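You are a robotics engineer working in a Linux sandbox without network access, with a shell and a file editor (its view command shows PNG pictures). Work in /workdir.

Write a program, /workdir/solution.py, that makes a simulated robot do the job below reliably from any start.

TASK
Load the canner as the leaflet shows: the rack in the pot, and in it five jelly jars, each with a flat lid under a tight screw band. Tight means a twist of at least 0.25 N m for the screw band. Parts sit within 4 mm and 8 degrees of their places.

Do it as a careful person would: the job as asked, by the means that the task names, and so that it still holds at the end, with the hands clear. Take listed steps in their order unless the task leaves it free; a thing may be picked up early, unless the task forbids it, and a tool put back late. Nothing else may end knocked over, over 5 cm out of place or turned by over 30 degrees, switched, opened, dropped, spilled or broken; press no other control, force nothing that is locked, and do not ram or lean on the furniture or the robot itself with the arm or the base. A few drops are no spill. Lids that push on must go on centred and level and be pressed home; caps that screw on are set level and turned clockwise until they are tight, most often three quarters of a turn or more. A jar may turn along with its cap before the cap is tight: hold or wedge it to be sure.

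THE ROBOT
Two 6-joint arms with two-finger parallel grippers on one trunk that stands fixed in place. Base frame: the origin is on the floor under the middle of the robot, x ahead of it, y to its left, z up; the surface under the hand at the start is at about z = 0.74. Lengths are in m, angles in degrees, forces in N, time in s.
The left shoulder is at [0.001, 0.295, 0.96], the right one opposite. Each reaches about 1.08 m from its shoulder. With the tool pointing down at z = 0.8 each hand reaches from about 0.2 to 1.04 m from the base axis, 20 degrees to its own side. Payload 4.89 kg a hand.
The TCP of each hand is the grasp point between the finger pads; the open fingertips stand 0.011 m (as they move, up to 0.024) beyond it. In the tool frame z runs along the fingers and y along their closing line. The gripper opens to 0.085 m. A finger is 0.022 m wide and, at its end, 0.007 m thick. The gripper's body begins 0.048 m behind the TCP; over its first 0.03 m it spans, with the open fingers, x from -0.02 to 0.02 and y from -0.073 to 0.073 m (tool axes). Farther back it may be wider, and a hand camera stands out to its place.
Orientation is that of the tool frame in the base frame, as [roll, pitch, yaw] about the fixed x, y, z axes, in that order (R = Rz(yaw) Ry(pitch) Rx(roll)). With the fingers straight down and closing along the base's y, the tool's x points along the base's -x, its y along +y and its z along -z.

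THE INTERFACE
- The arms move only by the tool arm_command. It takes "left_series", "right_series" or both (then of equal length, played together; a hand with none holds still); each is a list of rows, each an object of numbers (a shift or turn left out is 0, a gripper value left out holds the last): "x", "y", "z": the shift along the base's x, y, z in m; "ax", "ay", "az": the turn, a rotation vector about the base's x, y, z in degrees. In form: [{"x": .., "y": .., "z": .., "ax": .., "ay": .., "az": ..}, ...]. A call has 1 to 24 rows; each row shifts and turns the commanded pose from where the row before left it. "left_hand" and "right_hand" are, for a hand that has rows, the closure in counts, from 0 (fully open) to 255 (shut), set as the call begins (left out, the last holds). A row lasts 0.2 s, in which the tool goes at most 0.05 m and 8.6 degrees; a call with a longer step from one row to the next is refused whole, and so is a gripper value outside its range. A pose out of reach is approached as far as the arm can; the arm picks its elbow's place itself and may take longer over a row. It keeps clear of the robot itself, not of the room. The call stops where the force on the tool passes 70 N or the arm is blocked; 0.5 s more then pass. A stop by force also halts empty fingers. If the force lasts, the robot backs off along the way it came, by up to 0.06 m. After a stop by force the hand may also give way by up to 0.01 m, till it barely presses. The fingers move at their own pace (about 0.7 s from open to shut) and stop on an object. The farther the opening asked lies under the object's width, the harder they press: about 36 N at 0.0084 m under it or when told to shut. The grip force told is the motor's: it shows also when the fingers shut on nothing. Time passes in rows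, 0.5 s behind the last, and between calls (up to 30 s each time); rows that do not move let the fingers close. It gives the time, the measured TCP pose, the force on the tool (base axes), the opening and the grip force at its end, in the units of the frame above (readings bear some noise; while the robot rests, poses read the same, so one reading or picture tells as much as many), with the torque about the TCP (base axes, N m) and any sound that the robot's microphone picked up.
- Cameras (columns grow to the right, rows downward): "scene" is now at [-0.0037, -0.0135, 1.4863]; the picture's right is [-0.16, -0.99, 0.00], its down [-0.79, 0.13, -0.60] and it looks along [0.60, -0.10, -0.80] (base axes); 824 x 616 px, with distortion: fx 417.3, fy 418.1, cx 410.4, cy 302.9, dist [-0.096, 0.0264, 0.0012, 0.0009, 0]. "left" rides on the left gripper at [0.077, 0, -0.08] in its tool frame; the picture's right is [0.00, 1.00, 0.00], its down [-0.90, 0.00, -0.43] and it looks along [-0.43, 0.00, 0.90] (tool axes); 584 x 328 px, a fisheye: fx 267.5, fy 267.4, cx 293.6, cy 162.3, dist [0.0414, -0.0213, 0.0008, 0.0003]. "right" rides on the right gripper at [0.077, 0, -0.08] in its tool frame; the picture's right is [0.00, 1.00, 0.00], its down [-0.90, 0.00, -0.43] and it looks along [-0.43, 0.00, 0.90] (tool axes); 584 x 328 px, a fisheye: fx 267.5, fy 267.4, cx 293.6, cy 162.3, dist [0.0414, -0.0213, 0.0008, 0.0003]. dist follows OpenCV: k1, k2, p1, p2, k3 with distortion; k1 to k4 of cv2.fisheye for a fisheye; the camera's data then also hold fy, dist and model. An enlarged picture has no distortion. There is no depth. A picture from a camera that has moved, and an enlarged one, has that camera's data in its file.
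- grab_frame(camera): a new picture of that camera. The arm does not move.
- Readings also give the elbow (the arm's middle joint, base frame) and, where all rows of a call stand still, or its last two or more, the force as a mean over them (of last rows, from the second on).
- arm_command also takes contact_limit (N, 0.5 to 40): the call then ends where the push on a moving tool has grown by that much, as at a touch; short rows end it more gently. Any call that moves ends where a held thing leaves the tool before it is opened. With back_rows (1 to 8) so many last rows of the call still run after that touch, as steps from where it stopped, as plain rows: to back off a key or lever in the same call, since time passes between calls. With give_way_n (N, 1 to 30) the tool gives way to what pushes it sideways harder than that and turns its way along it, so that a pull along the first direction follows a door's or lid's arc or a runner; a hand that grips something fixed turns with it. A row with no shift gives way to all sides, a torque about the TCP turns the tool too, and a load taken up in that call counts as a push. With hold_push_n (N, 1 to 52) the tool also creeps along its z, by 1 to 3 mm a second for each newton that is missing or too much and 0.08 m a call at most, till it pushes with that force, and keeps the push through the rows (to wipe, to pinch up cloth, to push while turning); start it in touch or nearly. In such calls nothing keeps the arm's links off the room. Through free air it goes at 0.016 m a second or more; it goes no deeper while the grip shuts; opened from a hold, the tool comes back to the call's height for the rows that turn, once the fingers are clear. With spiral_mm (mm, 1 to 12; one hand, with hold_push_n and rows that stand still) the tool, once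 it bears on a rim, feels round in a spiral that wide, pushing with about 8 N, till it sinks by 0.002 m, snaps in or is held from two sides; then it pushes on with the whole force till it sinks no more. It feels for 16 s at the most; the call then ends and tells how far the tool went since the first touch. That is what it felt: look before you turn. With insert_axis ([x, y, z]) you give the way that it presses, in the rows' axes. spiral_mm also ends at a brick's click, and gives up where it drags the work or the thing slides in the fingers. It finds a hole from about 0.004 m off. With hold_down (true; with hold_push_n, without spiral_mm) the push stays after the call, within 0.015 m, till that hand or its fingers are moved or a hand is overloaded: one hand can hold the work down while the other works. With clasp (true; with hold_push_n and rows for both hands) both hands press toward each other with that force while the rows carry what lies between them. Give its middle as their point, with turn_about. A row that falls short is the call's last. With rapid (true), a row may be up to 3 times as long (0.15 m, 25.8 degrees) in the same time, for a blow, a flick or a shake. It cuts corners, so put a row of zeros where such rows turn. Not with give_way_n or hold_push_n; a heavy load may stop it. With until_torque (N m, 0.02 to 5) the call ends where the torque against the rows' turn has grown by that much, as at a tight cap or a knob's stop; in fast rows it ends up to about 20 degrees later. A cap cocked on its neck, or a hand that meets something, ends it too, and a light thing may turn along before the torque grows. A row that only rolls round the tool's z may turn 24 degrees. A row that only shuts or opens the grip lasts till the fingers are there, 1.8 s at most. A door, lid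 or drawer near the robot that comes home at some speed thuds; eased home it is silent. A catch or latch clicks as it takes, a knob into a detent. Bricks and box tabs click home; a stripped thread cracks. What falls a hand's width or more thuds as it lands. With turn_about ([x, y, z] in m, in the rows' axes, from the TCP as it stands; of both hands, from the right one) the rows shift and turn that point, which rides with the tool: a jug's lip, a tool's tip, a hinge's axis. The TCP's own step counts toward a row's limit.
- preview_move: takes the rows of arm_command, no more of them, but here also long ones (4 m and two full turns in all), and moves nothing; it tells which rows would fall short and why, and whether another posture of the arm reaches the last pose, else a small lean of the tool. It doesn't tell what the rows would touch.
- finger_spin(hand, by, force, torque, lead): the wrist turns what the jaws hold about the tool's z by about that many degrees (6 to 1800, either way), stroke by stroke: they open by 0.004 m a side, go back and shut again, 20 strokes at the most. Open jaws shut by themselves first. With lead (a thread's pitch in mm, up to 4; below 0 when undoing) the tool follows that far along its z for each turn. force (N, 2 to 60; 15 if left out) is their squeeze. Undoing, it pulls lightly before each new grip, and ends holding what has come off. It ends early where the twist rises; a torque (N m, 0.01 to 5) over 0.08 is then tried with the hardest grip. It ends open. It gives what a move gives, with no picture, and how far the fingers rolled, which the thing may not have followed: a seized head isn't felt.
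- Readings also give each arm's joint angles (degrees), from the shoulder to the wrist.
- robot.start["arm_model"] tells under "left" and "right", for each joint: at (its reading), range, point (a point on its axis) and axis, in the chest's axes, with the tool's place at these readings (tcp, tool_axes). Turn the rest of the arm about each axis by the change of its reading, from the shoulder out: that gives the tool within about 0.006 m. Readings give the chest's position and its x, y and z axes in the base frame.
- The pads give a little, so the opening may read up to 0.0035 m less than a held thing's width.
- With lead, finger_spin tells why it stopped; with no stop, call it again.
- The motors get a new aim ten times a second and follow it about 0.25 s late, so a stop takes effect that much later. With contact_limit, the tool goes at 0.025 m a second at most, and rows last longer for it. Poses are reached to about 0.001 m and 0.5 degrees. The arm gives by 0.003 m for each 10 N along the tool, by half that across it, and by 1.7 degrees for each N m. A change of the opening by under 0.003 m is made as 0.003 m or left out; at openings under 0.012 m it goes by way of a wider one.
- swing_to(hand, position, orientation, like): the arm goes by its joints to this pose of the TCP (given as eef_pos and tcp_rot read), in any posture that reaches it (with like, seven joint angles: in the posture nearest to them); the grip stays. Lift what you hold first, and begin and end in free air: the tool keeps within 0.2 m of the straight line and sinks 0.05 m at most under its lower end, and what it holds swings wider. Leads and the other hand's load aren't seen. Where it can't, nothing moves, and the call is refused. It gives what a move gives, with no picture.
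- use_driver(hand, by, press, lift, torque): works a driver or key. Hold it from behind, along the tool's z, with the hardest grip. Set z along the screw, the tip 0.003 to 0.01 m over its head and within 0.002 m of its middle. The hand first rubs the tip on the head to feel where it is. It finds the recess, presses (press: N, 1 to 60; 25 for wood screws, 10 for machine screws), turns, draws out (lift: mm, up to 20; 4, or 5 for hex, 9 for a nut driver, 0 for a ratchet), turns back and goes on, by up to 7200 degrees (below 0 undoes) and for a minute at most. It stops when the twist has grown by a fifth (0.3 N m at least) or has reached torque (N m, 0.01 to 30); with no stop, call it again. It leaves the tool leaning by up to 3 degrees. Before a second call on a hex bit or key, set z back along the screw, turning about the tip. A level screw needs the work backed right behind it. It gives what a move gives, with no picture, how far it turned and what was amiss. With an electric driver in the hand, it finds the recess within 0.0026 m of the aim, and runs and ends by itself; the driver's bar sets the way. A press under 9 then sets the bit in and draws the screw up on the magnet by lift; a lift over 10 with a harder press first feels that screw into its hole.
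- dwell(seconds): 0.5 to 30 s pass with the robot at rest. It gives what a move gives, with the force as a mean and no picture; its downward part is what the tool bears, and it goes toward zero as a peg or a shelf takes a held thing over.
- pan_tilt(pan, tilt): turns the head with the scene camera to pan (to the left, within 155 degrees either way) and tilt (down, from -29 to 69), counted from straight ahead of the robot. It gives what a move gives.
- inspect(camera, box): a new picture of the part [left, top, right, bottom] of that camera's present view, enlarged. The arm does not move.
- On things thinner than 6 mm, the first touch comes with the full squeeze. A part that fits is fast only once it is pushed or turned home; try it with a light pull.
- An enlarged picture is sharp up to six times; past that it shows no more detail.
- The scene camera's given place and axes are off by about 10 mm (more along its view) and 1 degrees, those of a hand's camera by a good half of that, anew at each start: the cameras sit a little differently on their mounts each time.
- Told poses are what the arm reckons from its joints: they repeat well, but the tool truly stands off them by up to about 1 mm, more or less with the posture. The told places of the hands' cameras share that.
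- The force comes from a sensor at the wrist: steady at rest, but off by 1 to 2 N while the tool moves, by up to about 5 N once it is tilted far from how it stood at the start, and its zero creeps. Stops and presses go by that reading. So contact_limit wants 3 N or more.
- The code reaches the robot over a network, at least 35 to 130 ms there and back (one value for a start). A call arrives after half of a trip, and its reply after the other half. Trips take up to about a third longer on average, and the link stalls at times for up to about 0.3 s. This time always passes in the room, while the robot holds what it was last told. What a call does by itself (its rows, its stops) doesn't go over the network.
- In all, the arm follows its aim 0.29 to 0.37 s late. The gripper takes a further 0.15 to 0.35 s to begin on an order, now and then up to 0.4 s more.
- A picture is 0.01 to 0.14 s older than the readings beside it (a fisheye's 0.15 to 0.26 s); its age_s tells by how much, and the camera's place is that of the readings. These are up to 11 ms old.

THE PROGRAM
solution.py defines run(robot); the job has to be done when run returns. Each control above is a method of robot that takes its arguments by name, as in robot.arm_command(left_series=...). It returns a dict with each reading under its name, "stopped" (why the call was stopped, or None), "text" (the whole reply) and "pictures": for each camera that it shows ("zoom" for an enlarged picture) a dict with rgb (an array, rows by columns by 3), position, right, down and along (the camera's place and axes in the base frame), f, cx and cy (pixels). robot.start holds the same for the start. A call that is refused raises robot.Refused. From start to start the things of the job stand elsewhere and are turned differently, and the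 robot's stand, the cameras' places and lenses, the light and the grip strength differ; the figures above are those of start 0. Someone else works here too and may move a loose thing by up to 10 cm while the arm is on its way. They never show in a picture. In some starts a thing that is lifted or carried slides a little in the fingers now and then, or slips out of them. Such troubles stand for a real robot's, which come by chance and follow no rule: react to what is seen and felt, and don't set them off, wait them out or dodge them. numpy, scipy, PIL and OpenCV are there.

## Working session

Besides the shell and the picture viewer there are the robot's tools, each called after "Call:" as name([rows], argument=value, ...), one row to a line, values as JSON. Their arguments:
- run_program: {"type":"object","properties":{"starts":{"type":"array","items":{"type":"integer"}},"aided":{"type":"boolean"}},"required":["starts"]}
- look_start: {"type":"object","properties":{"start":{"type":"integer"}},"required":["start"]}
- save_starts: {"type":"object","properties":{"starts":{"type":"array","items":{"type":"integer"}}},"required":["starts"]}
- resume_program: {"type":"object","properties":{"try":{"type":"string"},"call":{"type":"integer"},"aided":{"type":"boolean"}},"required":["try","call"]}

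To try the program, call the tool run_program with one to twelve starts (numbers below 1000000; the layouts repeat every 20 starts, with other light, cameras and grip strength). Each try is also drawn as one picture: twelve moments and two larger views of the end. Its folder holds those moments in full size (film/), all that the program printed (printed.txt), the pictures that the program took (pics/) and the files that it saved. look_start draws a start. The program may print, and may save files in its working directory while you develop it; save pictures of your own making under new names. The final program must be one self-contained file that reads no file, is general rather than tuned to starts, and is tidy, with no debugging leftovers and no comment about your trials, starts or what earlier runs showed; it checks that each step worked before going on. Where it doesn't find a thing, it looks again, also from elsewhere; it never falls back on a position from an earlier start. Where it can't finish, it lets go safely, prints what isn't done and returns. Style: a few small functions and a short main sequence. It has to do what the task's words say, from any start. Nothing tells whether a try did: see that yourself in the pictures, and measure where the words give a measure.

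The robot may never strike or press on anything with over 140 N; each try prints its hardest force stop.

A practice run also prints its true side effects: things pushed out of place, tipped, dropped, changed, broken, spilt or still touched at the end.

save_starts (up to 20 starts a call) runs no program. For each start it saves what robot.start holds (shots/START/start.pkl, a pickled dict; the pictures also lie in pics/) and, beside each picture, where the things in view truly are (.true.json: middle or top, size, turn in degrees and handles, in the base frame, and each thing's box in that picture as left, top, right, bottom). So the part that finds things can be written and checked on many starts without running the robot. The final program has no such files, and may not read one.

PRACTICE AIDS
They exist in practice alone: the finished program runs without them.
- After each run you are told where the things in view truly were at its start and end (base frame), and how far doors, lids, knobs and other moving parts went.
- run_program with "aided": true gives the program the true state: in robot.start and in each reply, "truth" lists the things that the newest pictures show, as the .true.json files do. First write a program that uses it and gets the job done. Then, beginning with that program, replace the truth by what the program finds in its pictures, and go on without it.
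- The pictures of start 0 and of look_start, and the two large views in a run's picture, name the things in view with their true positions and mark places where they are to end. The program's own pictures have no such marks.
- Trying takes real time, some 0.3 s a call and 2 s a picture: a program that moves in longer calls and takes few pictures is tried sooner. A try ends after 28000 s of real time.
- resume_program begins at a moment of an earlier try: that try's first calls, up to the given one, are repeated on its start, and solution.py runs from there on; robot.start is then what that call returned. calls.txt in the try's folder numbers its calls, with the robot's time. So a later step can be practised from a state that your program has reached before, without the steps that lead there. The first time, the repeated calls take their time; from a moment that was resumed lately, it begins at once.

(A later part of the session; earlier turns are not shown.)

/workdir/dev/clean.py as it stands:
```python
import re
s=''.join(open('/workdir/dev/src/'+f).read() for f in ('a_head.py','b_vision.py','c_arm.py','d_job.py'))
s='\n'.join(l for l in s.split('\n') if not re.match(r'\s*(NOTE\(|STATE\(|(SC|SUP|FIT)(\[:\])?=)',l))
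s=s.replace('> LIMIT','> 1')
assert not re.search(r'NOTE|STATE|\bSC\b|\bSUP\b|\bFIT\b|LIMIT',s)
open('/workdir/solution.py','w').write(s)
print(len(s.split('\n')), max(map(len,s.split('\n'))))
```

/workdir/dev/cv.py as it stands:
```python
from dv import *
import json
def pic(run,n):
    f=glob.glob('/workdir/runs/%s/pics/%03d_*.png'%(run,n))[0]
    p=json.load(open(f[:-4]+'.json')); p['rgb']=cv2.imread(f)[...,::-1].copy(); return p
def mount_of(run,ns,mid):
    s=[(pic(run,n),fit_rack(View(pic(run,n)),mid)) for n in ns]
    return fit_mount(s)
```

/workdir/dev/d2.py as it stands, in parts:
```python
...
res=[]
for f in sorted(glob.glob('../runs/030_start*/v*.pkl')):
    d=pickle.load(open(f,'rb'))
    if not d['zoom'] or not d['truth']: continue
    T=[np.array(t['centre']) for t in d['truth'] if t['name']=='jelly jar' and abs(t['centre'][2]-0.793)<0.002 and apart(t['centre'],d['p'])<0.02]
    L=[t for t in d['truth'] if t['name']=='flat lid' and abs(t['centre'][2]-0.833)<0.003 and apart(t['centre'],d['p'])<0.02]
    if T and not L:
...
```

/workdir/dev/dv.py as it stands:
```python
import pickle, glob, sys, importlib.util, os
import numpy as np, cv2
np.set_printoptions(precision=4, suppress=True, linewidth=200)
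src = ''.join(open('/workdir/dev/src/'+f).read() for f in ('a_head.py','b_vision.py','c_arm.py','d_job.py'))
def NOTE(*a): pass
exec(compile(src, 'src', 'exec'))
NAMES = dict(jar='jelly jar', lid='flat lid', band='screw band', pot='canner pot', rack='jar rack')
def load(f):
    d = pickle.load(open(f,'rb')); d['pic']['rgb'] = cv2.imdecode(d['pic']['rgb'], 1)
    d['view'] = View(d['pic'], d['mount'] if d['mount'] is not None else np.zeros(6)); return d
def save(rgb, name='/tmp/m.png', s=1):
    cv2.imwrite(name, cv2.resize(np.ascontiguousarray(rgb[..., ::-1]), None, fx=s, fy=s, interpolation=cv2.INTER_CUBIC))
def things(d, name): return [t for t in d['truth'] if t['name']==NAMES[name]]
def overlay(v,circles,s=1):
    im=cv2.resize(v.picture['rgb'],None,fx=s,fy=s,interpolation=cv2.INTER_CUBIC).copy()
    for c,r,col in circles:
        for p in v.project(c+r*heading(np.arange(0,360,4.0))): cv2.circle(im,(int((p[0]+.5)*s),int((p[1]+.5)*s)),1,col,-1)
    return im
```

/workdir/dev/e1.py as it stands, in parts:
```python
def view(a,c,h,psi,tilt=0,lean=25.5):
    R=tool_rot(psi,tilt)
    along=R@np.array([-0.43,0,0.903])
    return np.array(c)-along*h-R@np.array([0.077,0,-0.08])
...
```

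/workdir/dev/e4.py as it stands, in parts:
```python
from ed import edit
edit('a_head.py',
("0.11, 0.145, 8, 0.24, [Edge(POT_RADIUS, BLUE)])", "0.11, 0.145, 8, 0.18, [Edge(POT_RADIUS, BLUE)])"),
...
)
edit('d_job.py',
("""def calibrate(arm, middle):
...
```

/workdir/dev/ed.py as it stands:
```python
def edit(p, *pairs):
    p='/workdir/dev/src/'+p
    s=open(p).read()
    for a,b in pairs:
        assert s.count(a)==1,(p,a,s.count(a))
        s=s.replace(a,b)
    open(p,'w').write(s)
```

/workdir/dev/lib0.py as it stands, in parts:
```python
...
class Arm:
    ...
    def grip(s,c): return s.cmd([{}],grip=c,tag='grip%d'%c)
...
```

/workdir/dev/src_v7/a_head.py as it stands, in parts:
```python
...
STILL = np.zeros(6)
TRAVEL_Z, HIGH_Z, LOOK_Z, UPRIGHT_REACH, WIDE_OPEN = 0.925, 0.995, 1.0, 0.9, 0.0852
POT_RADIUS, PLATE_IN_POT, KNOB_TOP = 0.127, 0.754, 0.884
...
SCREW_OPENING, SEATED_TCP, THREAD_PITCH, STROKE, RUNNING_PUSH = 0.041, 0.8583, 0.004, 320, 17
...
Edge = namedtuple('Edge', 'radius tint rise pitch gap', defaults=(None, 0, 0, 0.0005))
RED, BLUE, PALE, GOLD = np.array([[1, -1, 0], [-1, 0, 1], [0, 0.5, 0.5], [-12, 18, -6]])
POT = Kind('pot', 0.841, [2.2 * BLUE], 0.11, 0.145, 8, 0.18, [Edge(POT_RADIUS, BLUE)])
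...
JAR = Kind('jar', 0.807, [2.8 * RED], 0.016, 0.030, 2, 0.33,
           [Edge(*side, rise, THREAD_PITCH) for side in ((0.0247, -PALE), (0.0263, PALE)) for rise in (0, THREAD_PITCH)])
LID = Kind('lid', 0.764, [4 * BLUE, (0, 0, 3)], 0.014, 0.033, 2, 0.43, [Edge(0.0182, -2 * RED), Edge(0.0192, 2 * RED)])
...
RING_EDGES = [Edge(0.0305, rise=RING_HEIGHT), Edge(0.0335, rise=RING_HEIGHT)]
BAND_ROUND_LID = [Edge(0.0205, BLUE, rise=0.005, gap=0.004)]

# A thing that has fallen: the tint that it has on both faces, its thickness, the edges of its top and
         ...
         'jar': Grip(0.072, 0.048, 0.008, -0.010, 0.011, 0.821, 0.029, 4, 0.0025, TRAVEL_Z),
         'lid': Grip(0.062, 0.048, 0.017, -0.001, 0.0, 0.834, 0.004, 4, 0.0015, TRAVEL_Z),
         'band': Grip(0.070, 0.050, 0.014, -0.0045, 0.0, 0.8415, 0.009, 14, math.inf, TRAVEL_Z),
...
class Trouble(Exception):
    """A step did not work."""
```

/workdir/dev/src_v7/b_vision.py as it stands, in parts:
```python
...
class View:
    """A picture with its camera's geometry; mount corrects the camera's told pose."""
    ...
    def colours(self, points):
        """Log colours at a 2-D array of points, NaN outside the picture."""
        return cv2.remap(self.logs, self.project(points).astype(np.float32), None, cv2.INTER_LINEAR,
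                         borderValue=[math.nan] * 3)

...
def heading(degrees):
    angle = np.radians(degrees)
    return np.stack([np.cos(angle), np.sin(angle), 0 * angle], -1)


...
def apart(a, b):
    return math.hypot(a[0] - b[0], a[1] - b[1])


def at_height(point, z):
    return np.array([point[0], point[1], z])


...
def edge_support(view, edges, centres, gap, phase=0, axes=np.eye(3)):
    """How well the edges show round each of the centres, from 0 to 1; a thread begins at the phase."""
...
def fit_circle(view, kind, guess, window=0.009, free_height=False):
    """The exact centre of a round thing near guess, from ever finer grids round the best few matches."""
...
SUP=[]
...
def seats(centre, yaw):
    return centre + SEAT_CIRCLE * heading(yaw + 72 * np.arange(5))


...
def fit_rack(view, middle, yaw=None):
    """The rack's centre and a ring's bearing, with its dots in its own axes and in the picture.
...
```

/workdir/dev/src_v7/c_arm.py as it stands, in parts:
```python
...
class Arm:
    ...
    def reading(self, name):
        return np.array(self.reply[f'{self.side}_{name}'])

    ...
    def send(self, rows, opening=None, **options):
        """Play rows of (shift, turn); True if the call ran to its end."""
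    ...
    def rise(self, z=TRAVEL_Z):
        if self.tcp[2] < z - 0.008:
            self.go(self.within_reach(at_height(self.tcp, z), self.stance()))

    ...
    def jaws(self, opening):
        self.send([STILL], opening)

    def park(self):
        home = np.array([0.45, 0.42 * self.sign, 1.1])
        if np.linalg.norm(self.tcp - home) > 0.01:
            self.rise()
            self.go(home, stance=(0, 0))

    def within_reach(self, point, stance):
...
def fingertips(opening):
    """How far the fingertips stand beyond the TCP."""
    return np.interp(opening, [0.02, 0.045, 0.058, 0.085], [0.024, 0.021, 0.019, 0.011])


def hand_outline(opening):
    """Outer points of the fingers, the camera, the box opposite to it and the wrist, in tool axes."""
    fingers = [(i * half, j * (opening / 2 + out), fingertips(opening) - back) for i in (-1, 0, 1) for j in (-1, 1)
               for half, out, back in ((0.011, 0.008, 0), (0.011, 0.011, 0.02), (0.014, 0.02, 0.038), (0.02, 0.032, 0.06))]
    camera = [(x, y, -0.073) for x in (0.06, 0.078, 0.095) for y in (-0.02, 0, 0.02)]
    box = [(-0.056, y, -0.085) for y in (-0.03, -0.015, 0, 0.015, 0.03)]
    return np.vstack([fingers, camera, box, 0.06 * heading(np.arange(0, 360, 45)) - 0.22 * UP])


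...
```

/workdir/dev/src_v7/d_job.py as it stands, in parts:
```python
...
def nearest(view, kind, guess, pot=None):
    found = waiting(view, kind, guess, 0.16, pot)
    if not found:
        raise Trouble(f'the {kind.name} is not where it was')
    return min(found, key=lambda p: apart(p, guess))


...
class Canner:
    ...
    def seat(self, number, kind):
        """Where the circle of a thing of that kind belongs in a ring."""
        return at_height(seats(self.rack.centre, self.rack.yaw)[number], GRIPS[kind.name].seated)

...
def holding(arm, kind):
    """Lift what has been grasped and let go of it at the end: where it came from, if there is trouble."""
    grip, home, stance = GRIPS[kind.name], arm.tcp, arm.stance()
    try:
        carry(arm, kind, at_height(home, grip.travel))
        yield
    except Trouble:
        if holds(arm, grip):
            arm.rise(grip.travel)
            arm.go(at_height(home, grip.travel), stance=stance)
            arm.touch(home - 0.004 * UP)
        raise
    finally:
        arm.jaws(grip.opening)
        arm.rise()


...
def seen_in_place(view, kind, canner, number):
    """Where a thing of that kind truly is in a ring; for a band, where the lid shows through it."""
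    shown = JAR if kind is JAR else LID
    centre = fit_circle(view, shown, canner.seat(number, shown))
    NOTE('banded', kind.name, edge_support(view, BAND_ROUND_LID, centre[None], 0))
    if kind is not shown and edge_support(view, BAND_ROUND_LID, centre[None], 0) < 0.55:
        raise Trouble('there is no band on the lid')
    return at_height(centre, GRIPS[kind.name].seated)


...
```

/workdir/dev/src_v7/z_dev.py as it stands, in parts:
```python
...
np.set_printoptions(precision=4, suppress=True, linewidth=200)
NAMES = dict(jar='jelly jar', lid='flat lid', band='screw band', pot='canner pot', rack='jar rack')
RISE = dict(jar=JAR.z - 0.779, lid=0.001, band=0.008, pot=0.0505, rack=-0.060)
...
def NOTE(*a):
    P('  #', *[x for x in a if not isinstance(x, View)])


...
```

View /tmp/m.png

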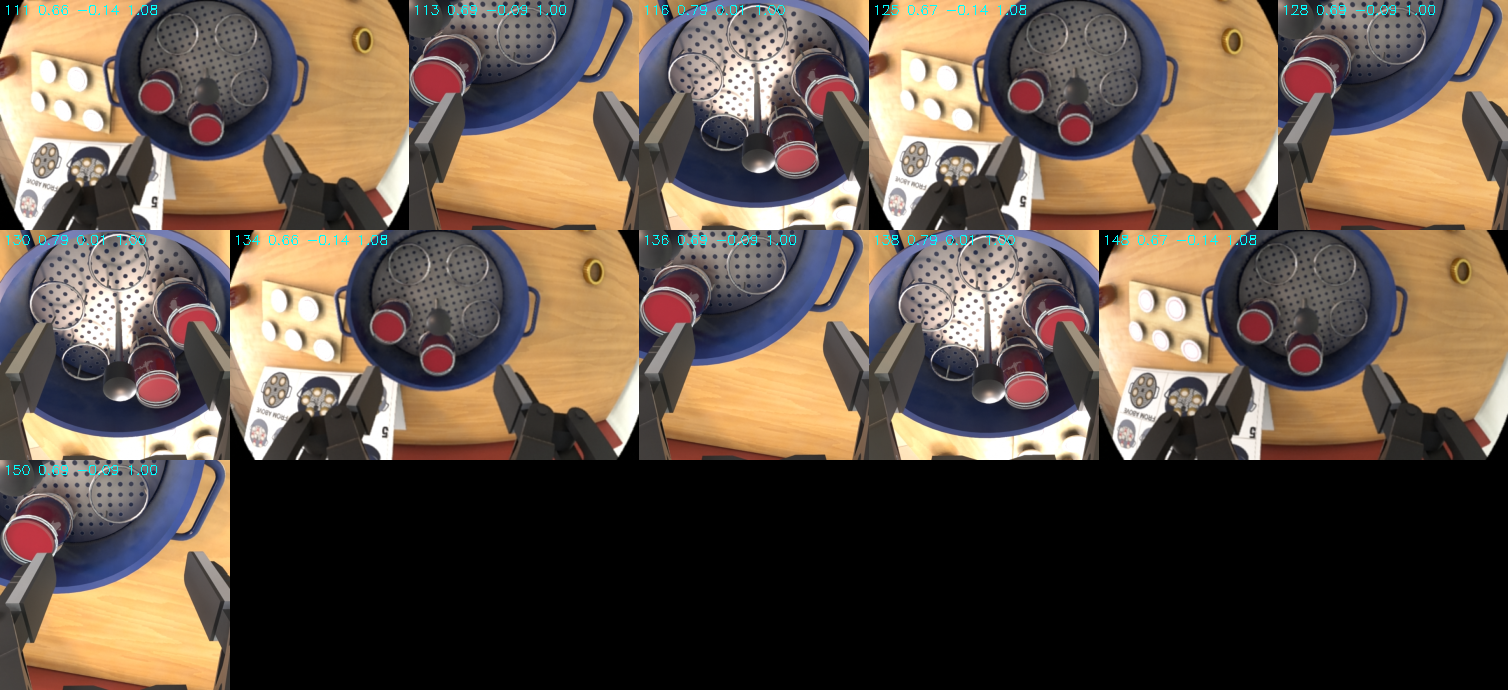

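```bash
cd /workdir/dev; python3 - <<'E'
from ed import edit
edit('a_head.py',
("BAND_ROUND_LID = [Edge(0.0205, BLUE, rise=0.005, gap=0.004)]\n",
 "JELLY_IN_JAR = [Edge(0.024, RED, gap=0.008)]\nBAND_ROUND_LID = [Edge(0.0205, BLUE, rise=0.005, gap=0.004)]\n"),
("0.834, 0.004, 4, 0.0015, TRAVEL_Z)","0.834, 0.004, 4, 0.0018, TRAVEL_Z)"))
edit('c_arm.py',
("""        self.send([STILL], opening)

""","""        self.send([STILL], opening)

    def let_go(self, opening):
        \"\"\"Open the jaws, at first only a little: a light thing may spring after a finger.\"\"\"
        self.jaws(self.reading('width') + 0.003)
        self.jaws(opening)

"""))
edit('d_job.py',
("""    finally:
        arm.jaws(grip.opening)
        arm.rise()
""","""    finally:
        arm.let_go(grip.opening)
        arm.rise()
"""),
("""    shown = JAR if kind is JAR else LID
    centre = fit_circle(view, shown, canner.seat(number, shown))
    NOTE('banded', kind.name, edge_support(view, BAND_ROUND_LID, centre[None], 0))
    if kind is not shown and edge_support(view, BAND_ROUND_LID, centre[None], 0) < 0.55:
        raise Trouble('there is no band on the lid')
""","""    shown, proof = (JAR, JELLY_IN_JAR) if kind is JAR else (LID, BAND_ROUND_LID)
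    centre = fit_circle(view, shown, canner.seat(number, shown))
    NOTE('proof', kind.name, edge_support(view, proof, centre[None], 0))
    if kind is not LID and edge_support(view, proof, centre[None], 0) < 0.55:
        raise Trouble(f'the {kind.name} is not in its place')
"""))
E
ls ../runs/031_start75/pics | grep png | head -24 | tr '\n' ' '
cat > d3.py <<'E'
from cv import *
run='031_start75'
v=View(pic(run,111)); pot=fit_circle(v,POT,nearest(v,POT,np.array([0.75,-0.13,0.841])),window=0.015); print(pot)
r=fit_rack(v,at_height(pot,PLATE_IN_POT)); S=seats(r.centre,r.yaw); print(S)
for n in (113,116,128,130,136,138,150):
    v=View(pic(run,n)); out=[]
    for s in S:
        try: c=fit_circle(v,JAR,at_height(s,0.821)); out.append('%.2f/%.2f'%(SUP[0],edge_support(v,JELLY_IN_JAR,c[None],0)[0]))
        except Trouble: out.append('%.2f/ -- '%SUP[0])
    print(n,out)
E
python3 d3.py
```

```text
000_left.png 000_right.png 000_scene.png 005_scene.png 007_scene.png 009_left.png 011_left.png 014_left.png 016_left.png 019_left.png 021_left.png 024_left.png 026_left.png 043_right.png 045_right.png 048_right.png 050_right.png 053_right.png 056_scene.png 058_right.png 061_zoom.png 068_zoom.png 069_right.png 076_zoom.png [ 0.7338 -0.1392  0.841 ]
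[[ 0.7582 -0.213   0.754 ]
 [ 0.8121 -0.1388  0.754 ]
 [ 0.7582 -0.0646  0.754 ]
 [ 0.671  -0.093   0.754 ]
 [ 0.671  -0.1847  0.754 ]]
113 ['0.00/ -- ', '0.65/0.73', '0.47/0.07', '0.00/ -- ', '0.00/ -- ']
116 ['0.30/ -- ', '0.17/ -- ', '0.15/ -- ', '0.16/ -- ', '0.06/ -- ']
128 ['0.00/ -- ', '0.65/0.77', '0.47/0.07', '0.00/ -- ', '0.00/ -- ']
130 ['0.28/ -- ', '0.17/ -- ', '0.15/ -- ', '0.15/ -- ', '0.07/ -- ']
136 ['0.00/ -- ', '0.64/0.71', '0.53/0.07', '0.00/ -- ', '0.00/ -- ']
138 ['0.29/ -- ', '0.18/ -- ', '0.14/ -- ', '0.16/ -- ', '0.06/ -- ']
150 ['0.00/ -- ', '0.66/0.79', '0.42/0.07', '0.00/ -- ', '0.00/ -- ']
```

```bash
cd /workdir/dev; cat > d4.py <<'E'
from cv import *
a=[];b=[]
for f in sorted(glob.glob('../runs/030_start*/v*.pkl')):
    d=pickle.load(open(f,'rb'))
    if not d['zoom'] or not d['truth'] or d['stack'][-1]!='settle': continue
    near=lambda n,z:[np.array(t['centre']) for t in d['truth'] if t['name']==n and abs(t['centre'][2]-z)<0.008 and apart(t['centre'],d['p'])<0.02]
    T,L,B=near('jelly jar',0.793),near('flat lid',0.833),near('screw band',0.83)
    d=load(f)
    if T and not L:
        fit_circle(d['view'],LID._replace(plain=0),at_height(T[0],0.834)); a.append(SUP[0])
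    elif L:
        c=fit_circle(d['view'],LID._replace(plain=0),at_height(L[0],0.834)); b.append((bool(B),edge_support(d['view'],BAND_ROUND_LID,c[None],0)[0]))
print('lid on bare jar',len(a),np.sort(a)[-8:])
print('band on bare lid',np.sort([s for k,s in b if not k]).round(2)[::-1][:60]); print('true band',np.sort([s for k,s in b if k])[:8])
E
python3 d4.py
```

```text
lid on bare jar 56 [0.3212 0.3248 0.3257 0.3278 0.3304 0.3305 0.3337 0.3422]
band on bare lid [0.97 0.97 0.96 0.96 0.96 0.94 0.94 0.94 0.93 0.92 0.92 0.92 0.92 0.92 0.89 0.89 0.87 0.86 0.85 0.85 0.84 0.81 0.1  0.1  0.07 0.07 0.07 0.07 0.06 0.06 0.05 0.05 0.05 0.05 0.05 0.05 0.05 0.05 0.05
 0.04 0.04 0.04 0.04 0.04 0.04 0.03 0.03 0.03 0.03 0.03 0.03 0.03 0.03 0.03 0.03 0.03 0.02 0.02 0.02 0.02]
true band [0.7637 0.7699 0.7754 0.7765 0.7901 0.7912 0.7943 0.7969]
```

```bash
cd /workdir/dev; python3 clean.py; awk 'length>120{print NR": "$0}' ../solution.py; python3 -m pyflakes ../solution.py 2>&1 | head
```

```text
1022 126
36:            [Edge(*side, rise, THREAD_PITCH) for side in ((0.0247, -PALE), (0.0263, PALE)) for rise in (0, THREAD_PITCH)])
148:         inner, outer = (view.colours(centres[:, None] + (line + side * max(gap, edge.gap) * ways) @ axes) for side in (-1, 1))
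308:         return np.linalg.norm(wrist - 0.1 * link / np.linalg.norm(link) + 0.134 * self.sign * across - self.shoulder) < 0.803
435:                for half, out, back in ((0.011, 0.008, 0), (0.011, 0.011, 0.02), (0.014, 0.02, 0.038), (0.02, 0.032, 0.06))]
454:     """(room, yaw) for the roomiest yaw in reach that is square to the thing's axis, among equals the nearest to like."""
665:     """Give a thing that is level at the first tilt to the other hand, to be turned top up, and take it at the second."""
821:     canner.bumps += [centre + 0.036 * heading(taking[0] + side) for side in (-90, 90)]  # a second try comes from elsewhere
python3.13: No module named pyflakes
```

```bash
cd /workdir/dev; python3 - <<'E'
from ed import edit
edit('a_head.py',
("""           [Edge(*side, rise, THREAD_PITCH) for side in ((0.0247, -PALE), (0.0263, PALE)) for rise in (0, THREAD_PITCH)])""",
"""           [Edge(radius, tint, rise, THREAD_PITCH)
            for radius, tint in ((0.0247, -PALE), (0.0263, PALE)) for rise in (0, THREAD_PITCH)])"""))
edit('b_vision.py',
("""        inner, outer = (view.colours(centres[:, None] + (line + side * max(gap, edge.gap) * ways) @ axes) for side in (-1, 1))
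""","""        across = max(gap, edge.gap) * ways
        inner, outer = (view.colours(centres[:, None] + side @ axes) for side in (line - across, line + across))
"""))
edit('c_arm.py',
("""        return np.linalg.norm(wrist - 0.1 * link / np.linalg.norm(link) + 0.134 * self.sign * across - self.shoulder) < 0.803
""","""        forearm_end = wrist - 0.1 * link / np.linalg.norm(link) + 0.134 * self.sign * across
        return np.linalg.norm(forearm_end - self.shoulder) < 0.803
"""),
("""    fingers = [(i * half, j * (opening / 2 + out), fingertips(opening) - back) for i in (-1, 0, 1) for j in (-1, 1)
               for half, out, back in ((0.011, 0.008, 0), (0.011, 0.011, 0.02), (0.014, 0.02, 0.038), (0.02, 0.032, 0.06))]
""","""    profile = (0.011, 0.008, 0), (0.011, 0.011, 0.02), (0.014, 0.02, 0.038), (0.02, 0.032, 0.06)
    fingers = [(i * half, j * (opening / 2 + out), fingertips(opening) - back)
               for i in (-1, 0, 1) for j in (-1, 1) for half, out, back in profile]
"""),
("""(room, yaw) for the roomiest yaw in reach that is square to the thing's axis, among equals the nearest to like.""",
 """(room, yaw) for the roomiest yaw in reach, square to the thing's axis; among equals, the nearest to like."""))
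edit('d_job.py',
("""Give a thing that is level at the first tilt to the other hand, to be turned top up, and take it at the second.""",
 """Give a thing that is level at the first tilt to the other hand, to be turned top up; take it at the second."""),
("""    canner.bumps += [centre + 0.036 * heading(taking[0] + side) for side in (-90, 90)]  # a second try comes from elsewhere
""","""    # Should the jaws miss, they shun these spots next time and so come from another side.
    canner.bumps += [centre + 0.036 * heading(taking[0] + side) for side in (-90, 90)]
"""))
E
python3 clean.py; diff clean_031.py ../solution.py; python3 - <<'E'
import ast,re
s=open('/workdir/solution.py').read(); t=ast.parse(s)
names=[n.name for n in ast.walk(t) if isinstance(n,(ast.FunctionDef,ast.ClassDef))]+re.findall(r'\b[A-Z][A-Z_]{2,}\b',s)
print('used once:',{n for n in names if len(re.findall(r'\b'+n+r'\b',s))<2})
E
python3 d3.py
```

```text
1027 120
36c36,37
<            [Edge(*side, rise, THREAD_PITCH) for side in ((0.0247, -PALE), (0.0263, PALE)) for rise in (0, THREAD_PITCH)])
---
>            [Edge(radius, tint, rise, THREAD_PITCH)
>             for radius, tint in ((0.0247, -PALE), (0.0263, PALE)) for rise in (0, THREAD_PITCH)])
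40a42
> JELLY_IN_JAR = [Edge(0.024, RED, gap=0.008)]
57c59
<          'lid': Grip(0.062, 0.048, 0.017, -0.001, 0.0, 0.834, 0.004, 4, 0.0015, TRAVEL_Z),
---
>          'lid': Grip(0.062, 0.048, 0.017, -0.001, 0.0, 0.834, 0.004, 4, 0.0018, TRAVEL_Z),
147c149,150
<         inner, outer = (view.colours(centres[:, None] + (line + side * max(gap, edge.gap) * ways) @ axes) for side in (-1, 1))
---
>         across = max(gap, edge.gap) * ways
>         inner, outer = (view.colours(centres[:, None] + side @ axes) for side in (line - across, line + across))
307c310,311
<         return np.linalg.norm(wrist - 0.1 * link / np.linalg.norm(link) + 0.134 * self.sign * across - self.shoulder) < 0.803
---
>         forearm_end = wrist - 0.1 * link / np.linalg.norm(link) + 0.134 * self.sign * across
>         return np.linalg.norm(forearm_end - self.shoulder) < 0.803
379a384,388
>     def let_go(self, opening):
>         """Open the jaws, at first only a little: a light thing may spring after a finger."""
>         self.jaws(self.reading('width') + 0.003)
>         self.jaws(opening)
> 
428,429c437,439
<     fingers = [(i * half, j * (opening / 2 + out), fingertips(opening) - back) for i in (-1, 0, 1) for j in (-1, 1)
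<                for half, out, back in ((0.011, 0.008, 0), (0.011, 0.011, 0.02), (0.014, 0.02, 0.038), (0.02, 0.032, 0.06))]
---
>     profile = (0.011, 0.008, 0), (0.011, 0.011, 0.02), (0.014, 0.02, 0.038), (0.02, 0.032, 0.06)
>     fingers = [(i * half, j * (opening / 2 + out), fingertips(opening) - back)
>                for i in (-1, 0, 1) for j in (-1, 1) for half, out, back in profile]
448c458
<     """(room, yaw) for the roomiest yaw in reach that is square to the thing's axis, among equals the nearest to like."""
---
>     """(room, yaw) for the roomiest yaw in reach, square to the thing's axis; among equals, the nearest to like."""
634c644
<         arm.jaws(grip.opening)
---
>         arm.let_go(grip.opening)
659c669
<     """Give a thing that is level at the first tilt to the other hand, to be turned top up, and take it at the second."""
---
>     """Give a thing that is level at the first tilt to the other hand, to be turned top up; take it at the second."""
815c825,826
<     canner.bumps += [centre + 0.036 * heading(taking[0] + side) for side in (-90, 90)]  # a second try comes from elsewhere
---
>     # Should the jaws miss, they shun these spots next time and so come from another side.
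>     canner.bumps += [centre + 0.036 * heading(taking[0] + side) for side in (-90, 90)]
833c844
<     shown = JAR if kind is JAR else LID
---
>     shown, proof = (JAR, JELLY_IN_JAR) if kind is JAR else (LID, BAND_ROUND_LID)
835,836c846,847
<     if kind is not shown and edge_support(view, BAND_ROUND_LID, centre[None], 0) < 0.55:
<         raise Trouble('there is no band on the lid')
---
>     if kind is not LID and edge_support(view, proof, centre[None], 0) < 0.55:
>         raise Trouble(f'the {kind.name} is not in its place')
used once: {'INTER_LINEAR'}
[ 0.7338 -0.1392  0.841 ]
[[ 0.7582 -0.213   0.754 ]
 [ 0.8121 -0.1388  0.754 ]
 [ 0.7582 -0.0646  0.754 ]
 [ 0.671  -0.093   0.754 ]
 [ 0.671  -0.1847  0.754 ]]
113 ['0.00/ -- ', '0.65/0.73', '0.47/0.07', '0.00/ -- ', '0.00/ -- ']
116 ['0.30/ -- ', '0.17/ -- ', '0.15/ -- ', '0.16/ -- ', '0.06/ -- ']
128 ['0.00/ -- ', '0.65/0.77', '0.47/0.07', '0.00/ -- ', '0.00/ -- ']
130 ['0.28/ -- ', '0.17/ -- ', '0.15/ -- ', '0.15/ -- ', '0.07/ -- ']
136 ['0.00/ -- ', '0.64/0.71', '0.53/0.07', '0.00/ -- ', '0.00/ -- ']
138 ['0.29/ -- ', '0.18/ -- ', '0.14/ -- ', '0.16/ -- ', '0.06/ -- ']
150 ['0.00/ -- ', '0.66/0.79', '0.42/0.07', '0.00/ -- ', '0.00/ -- ']
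```

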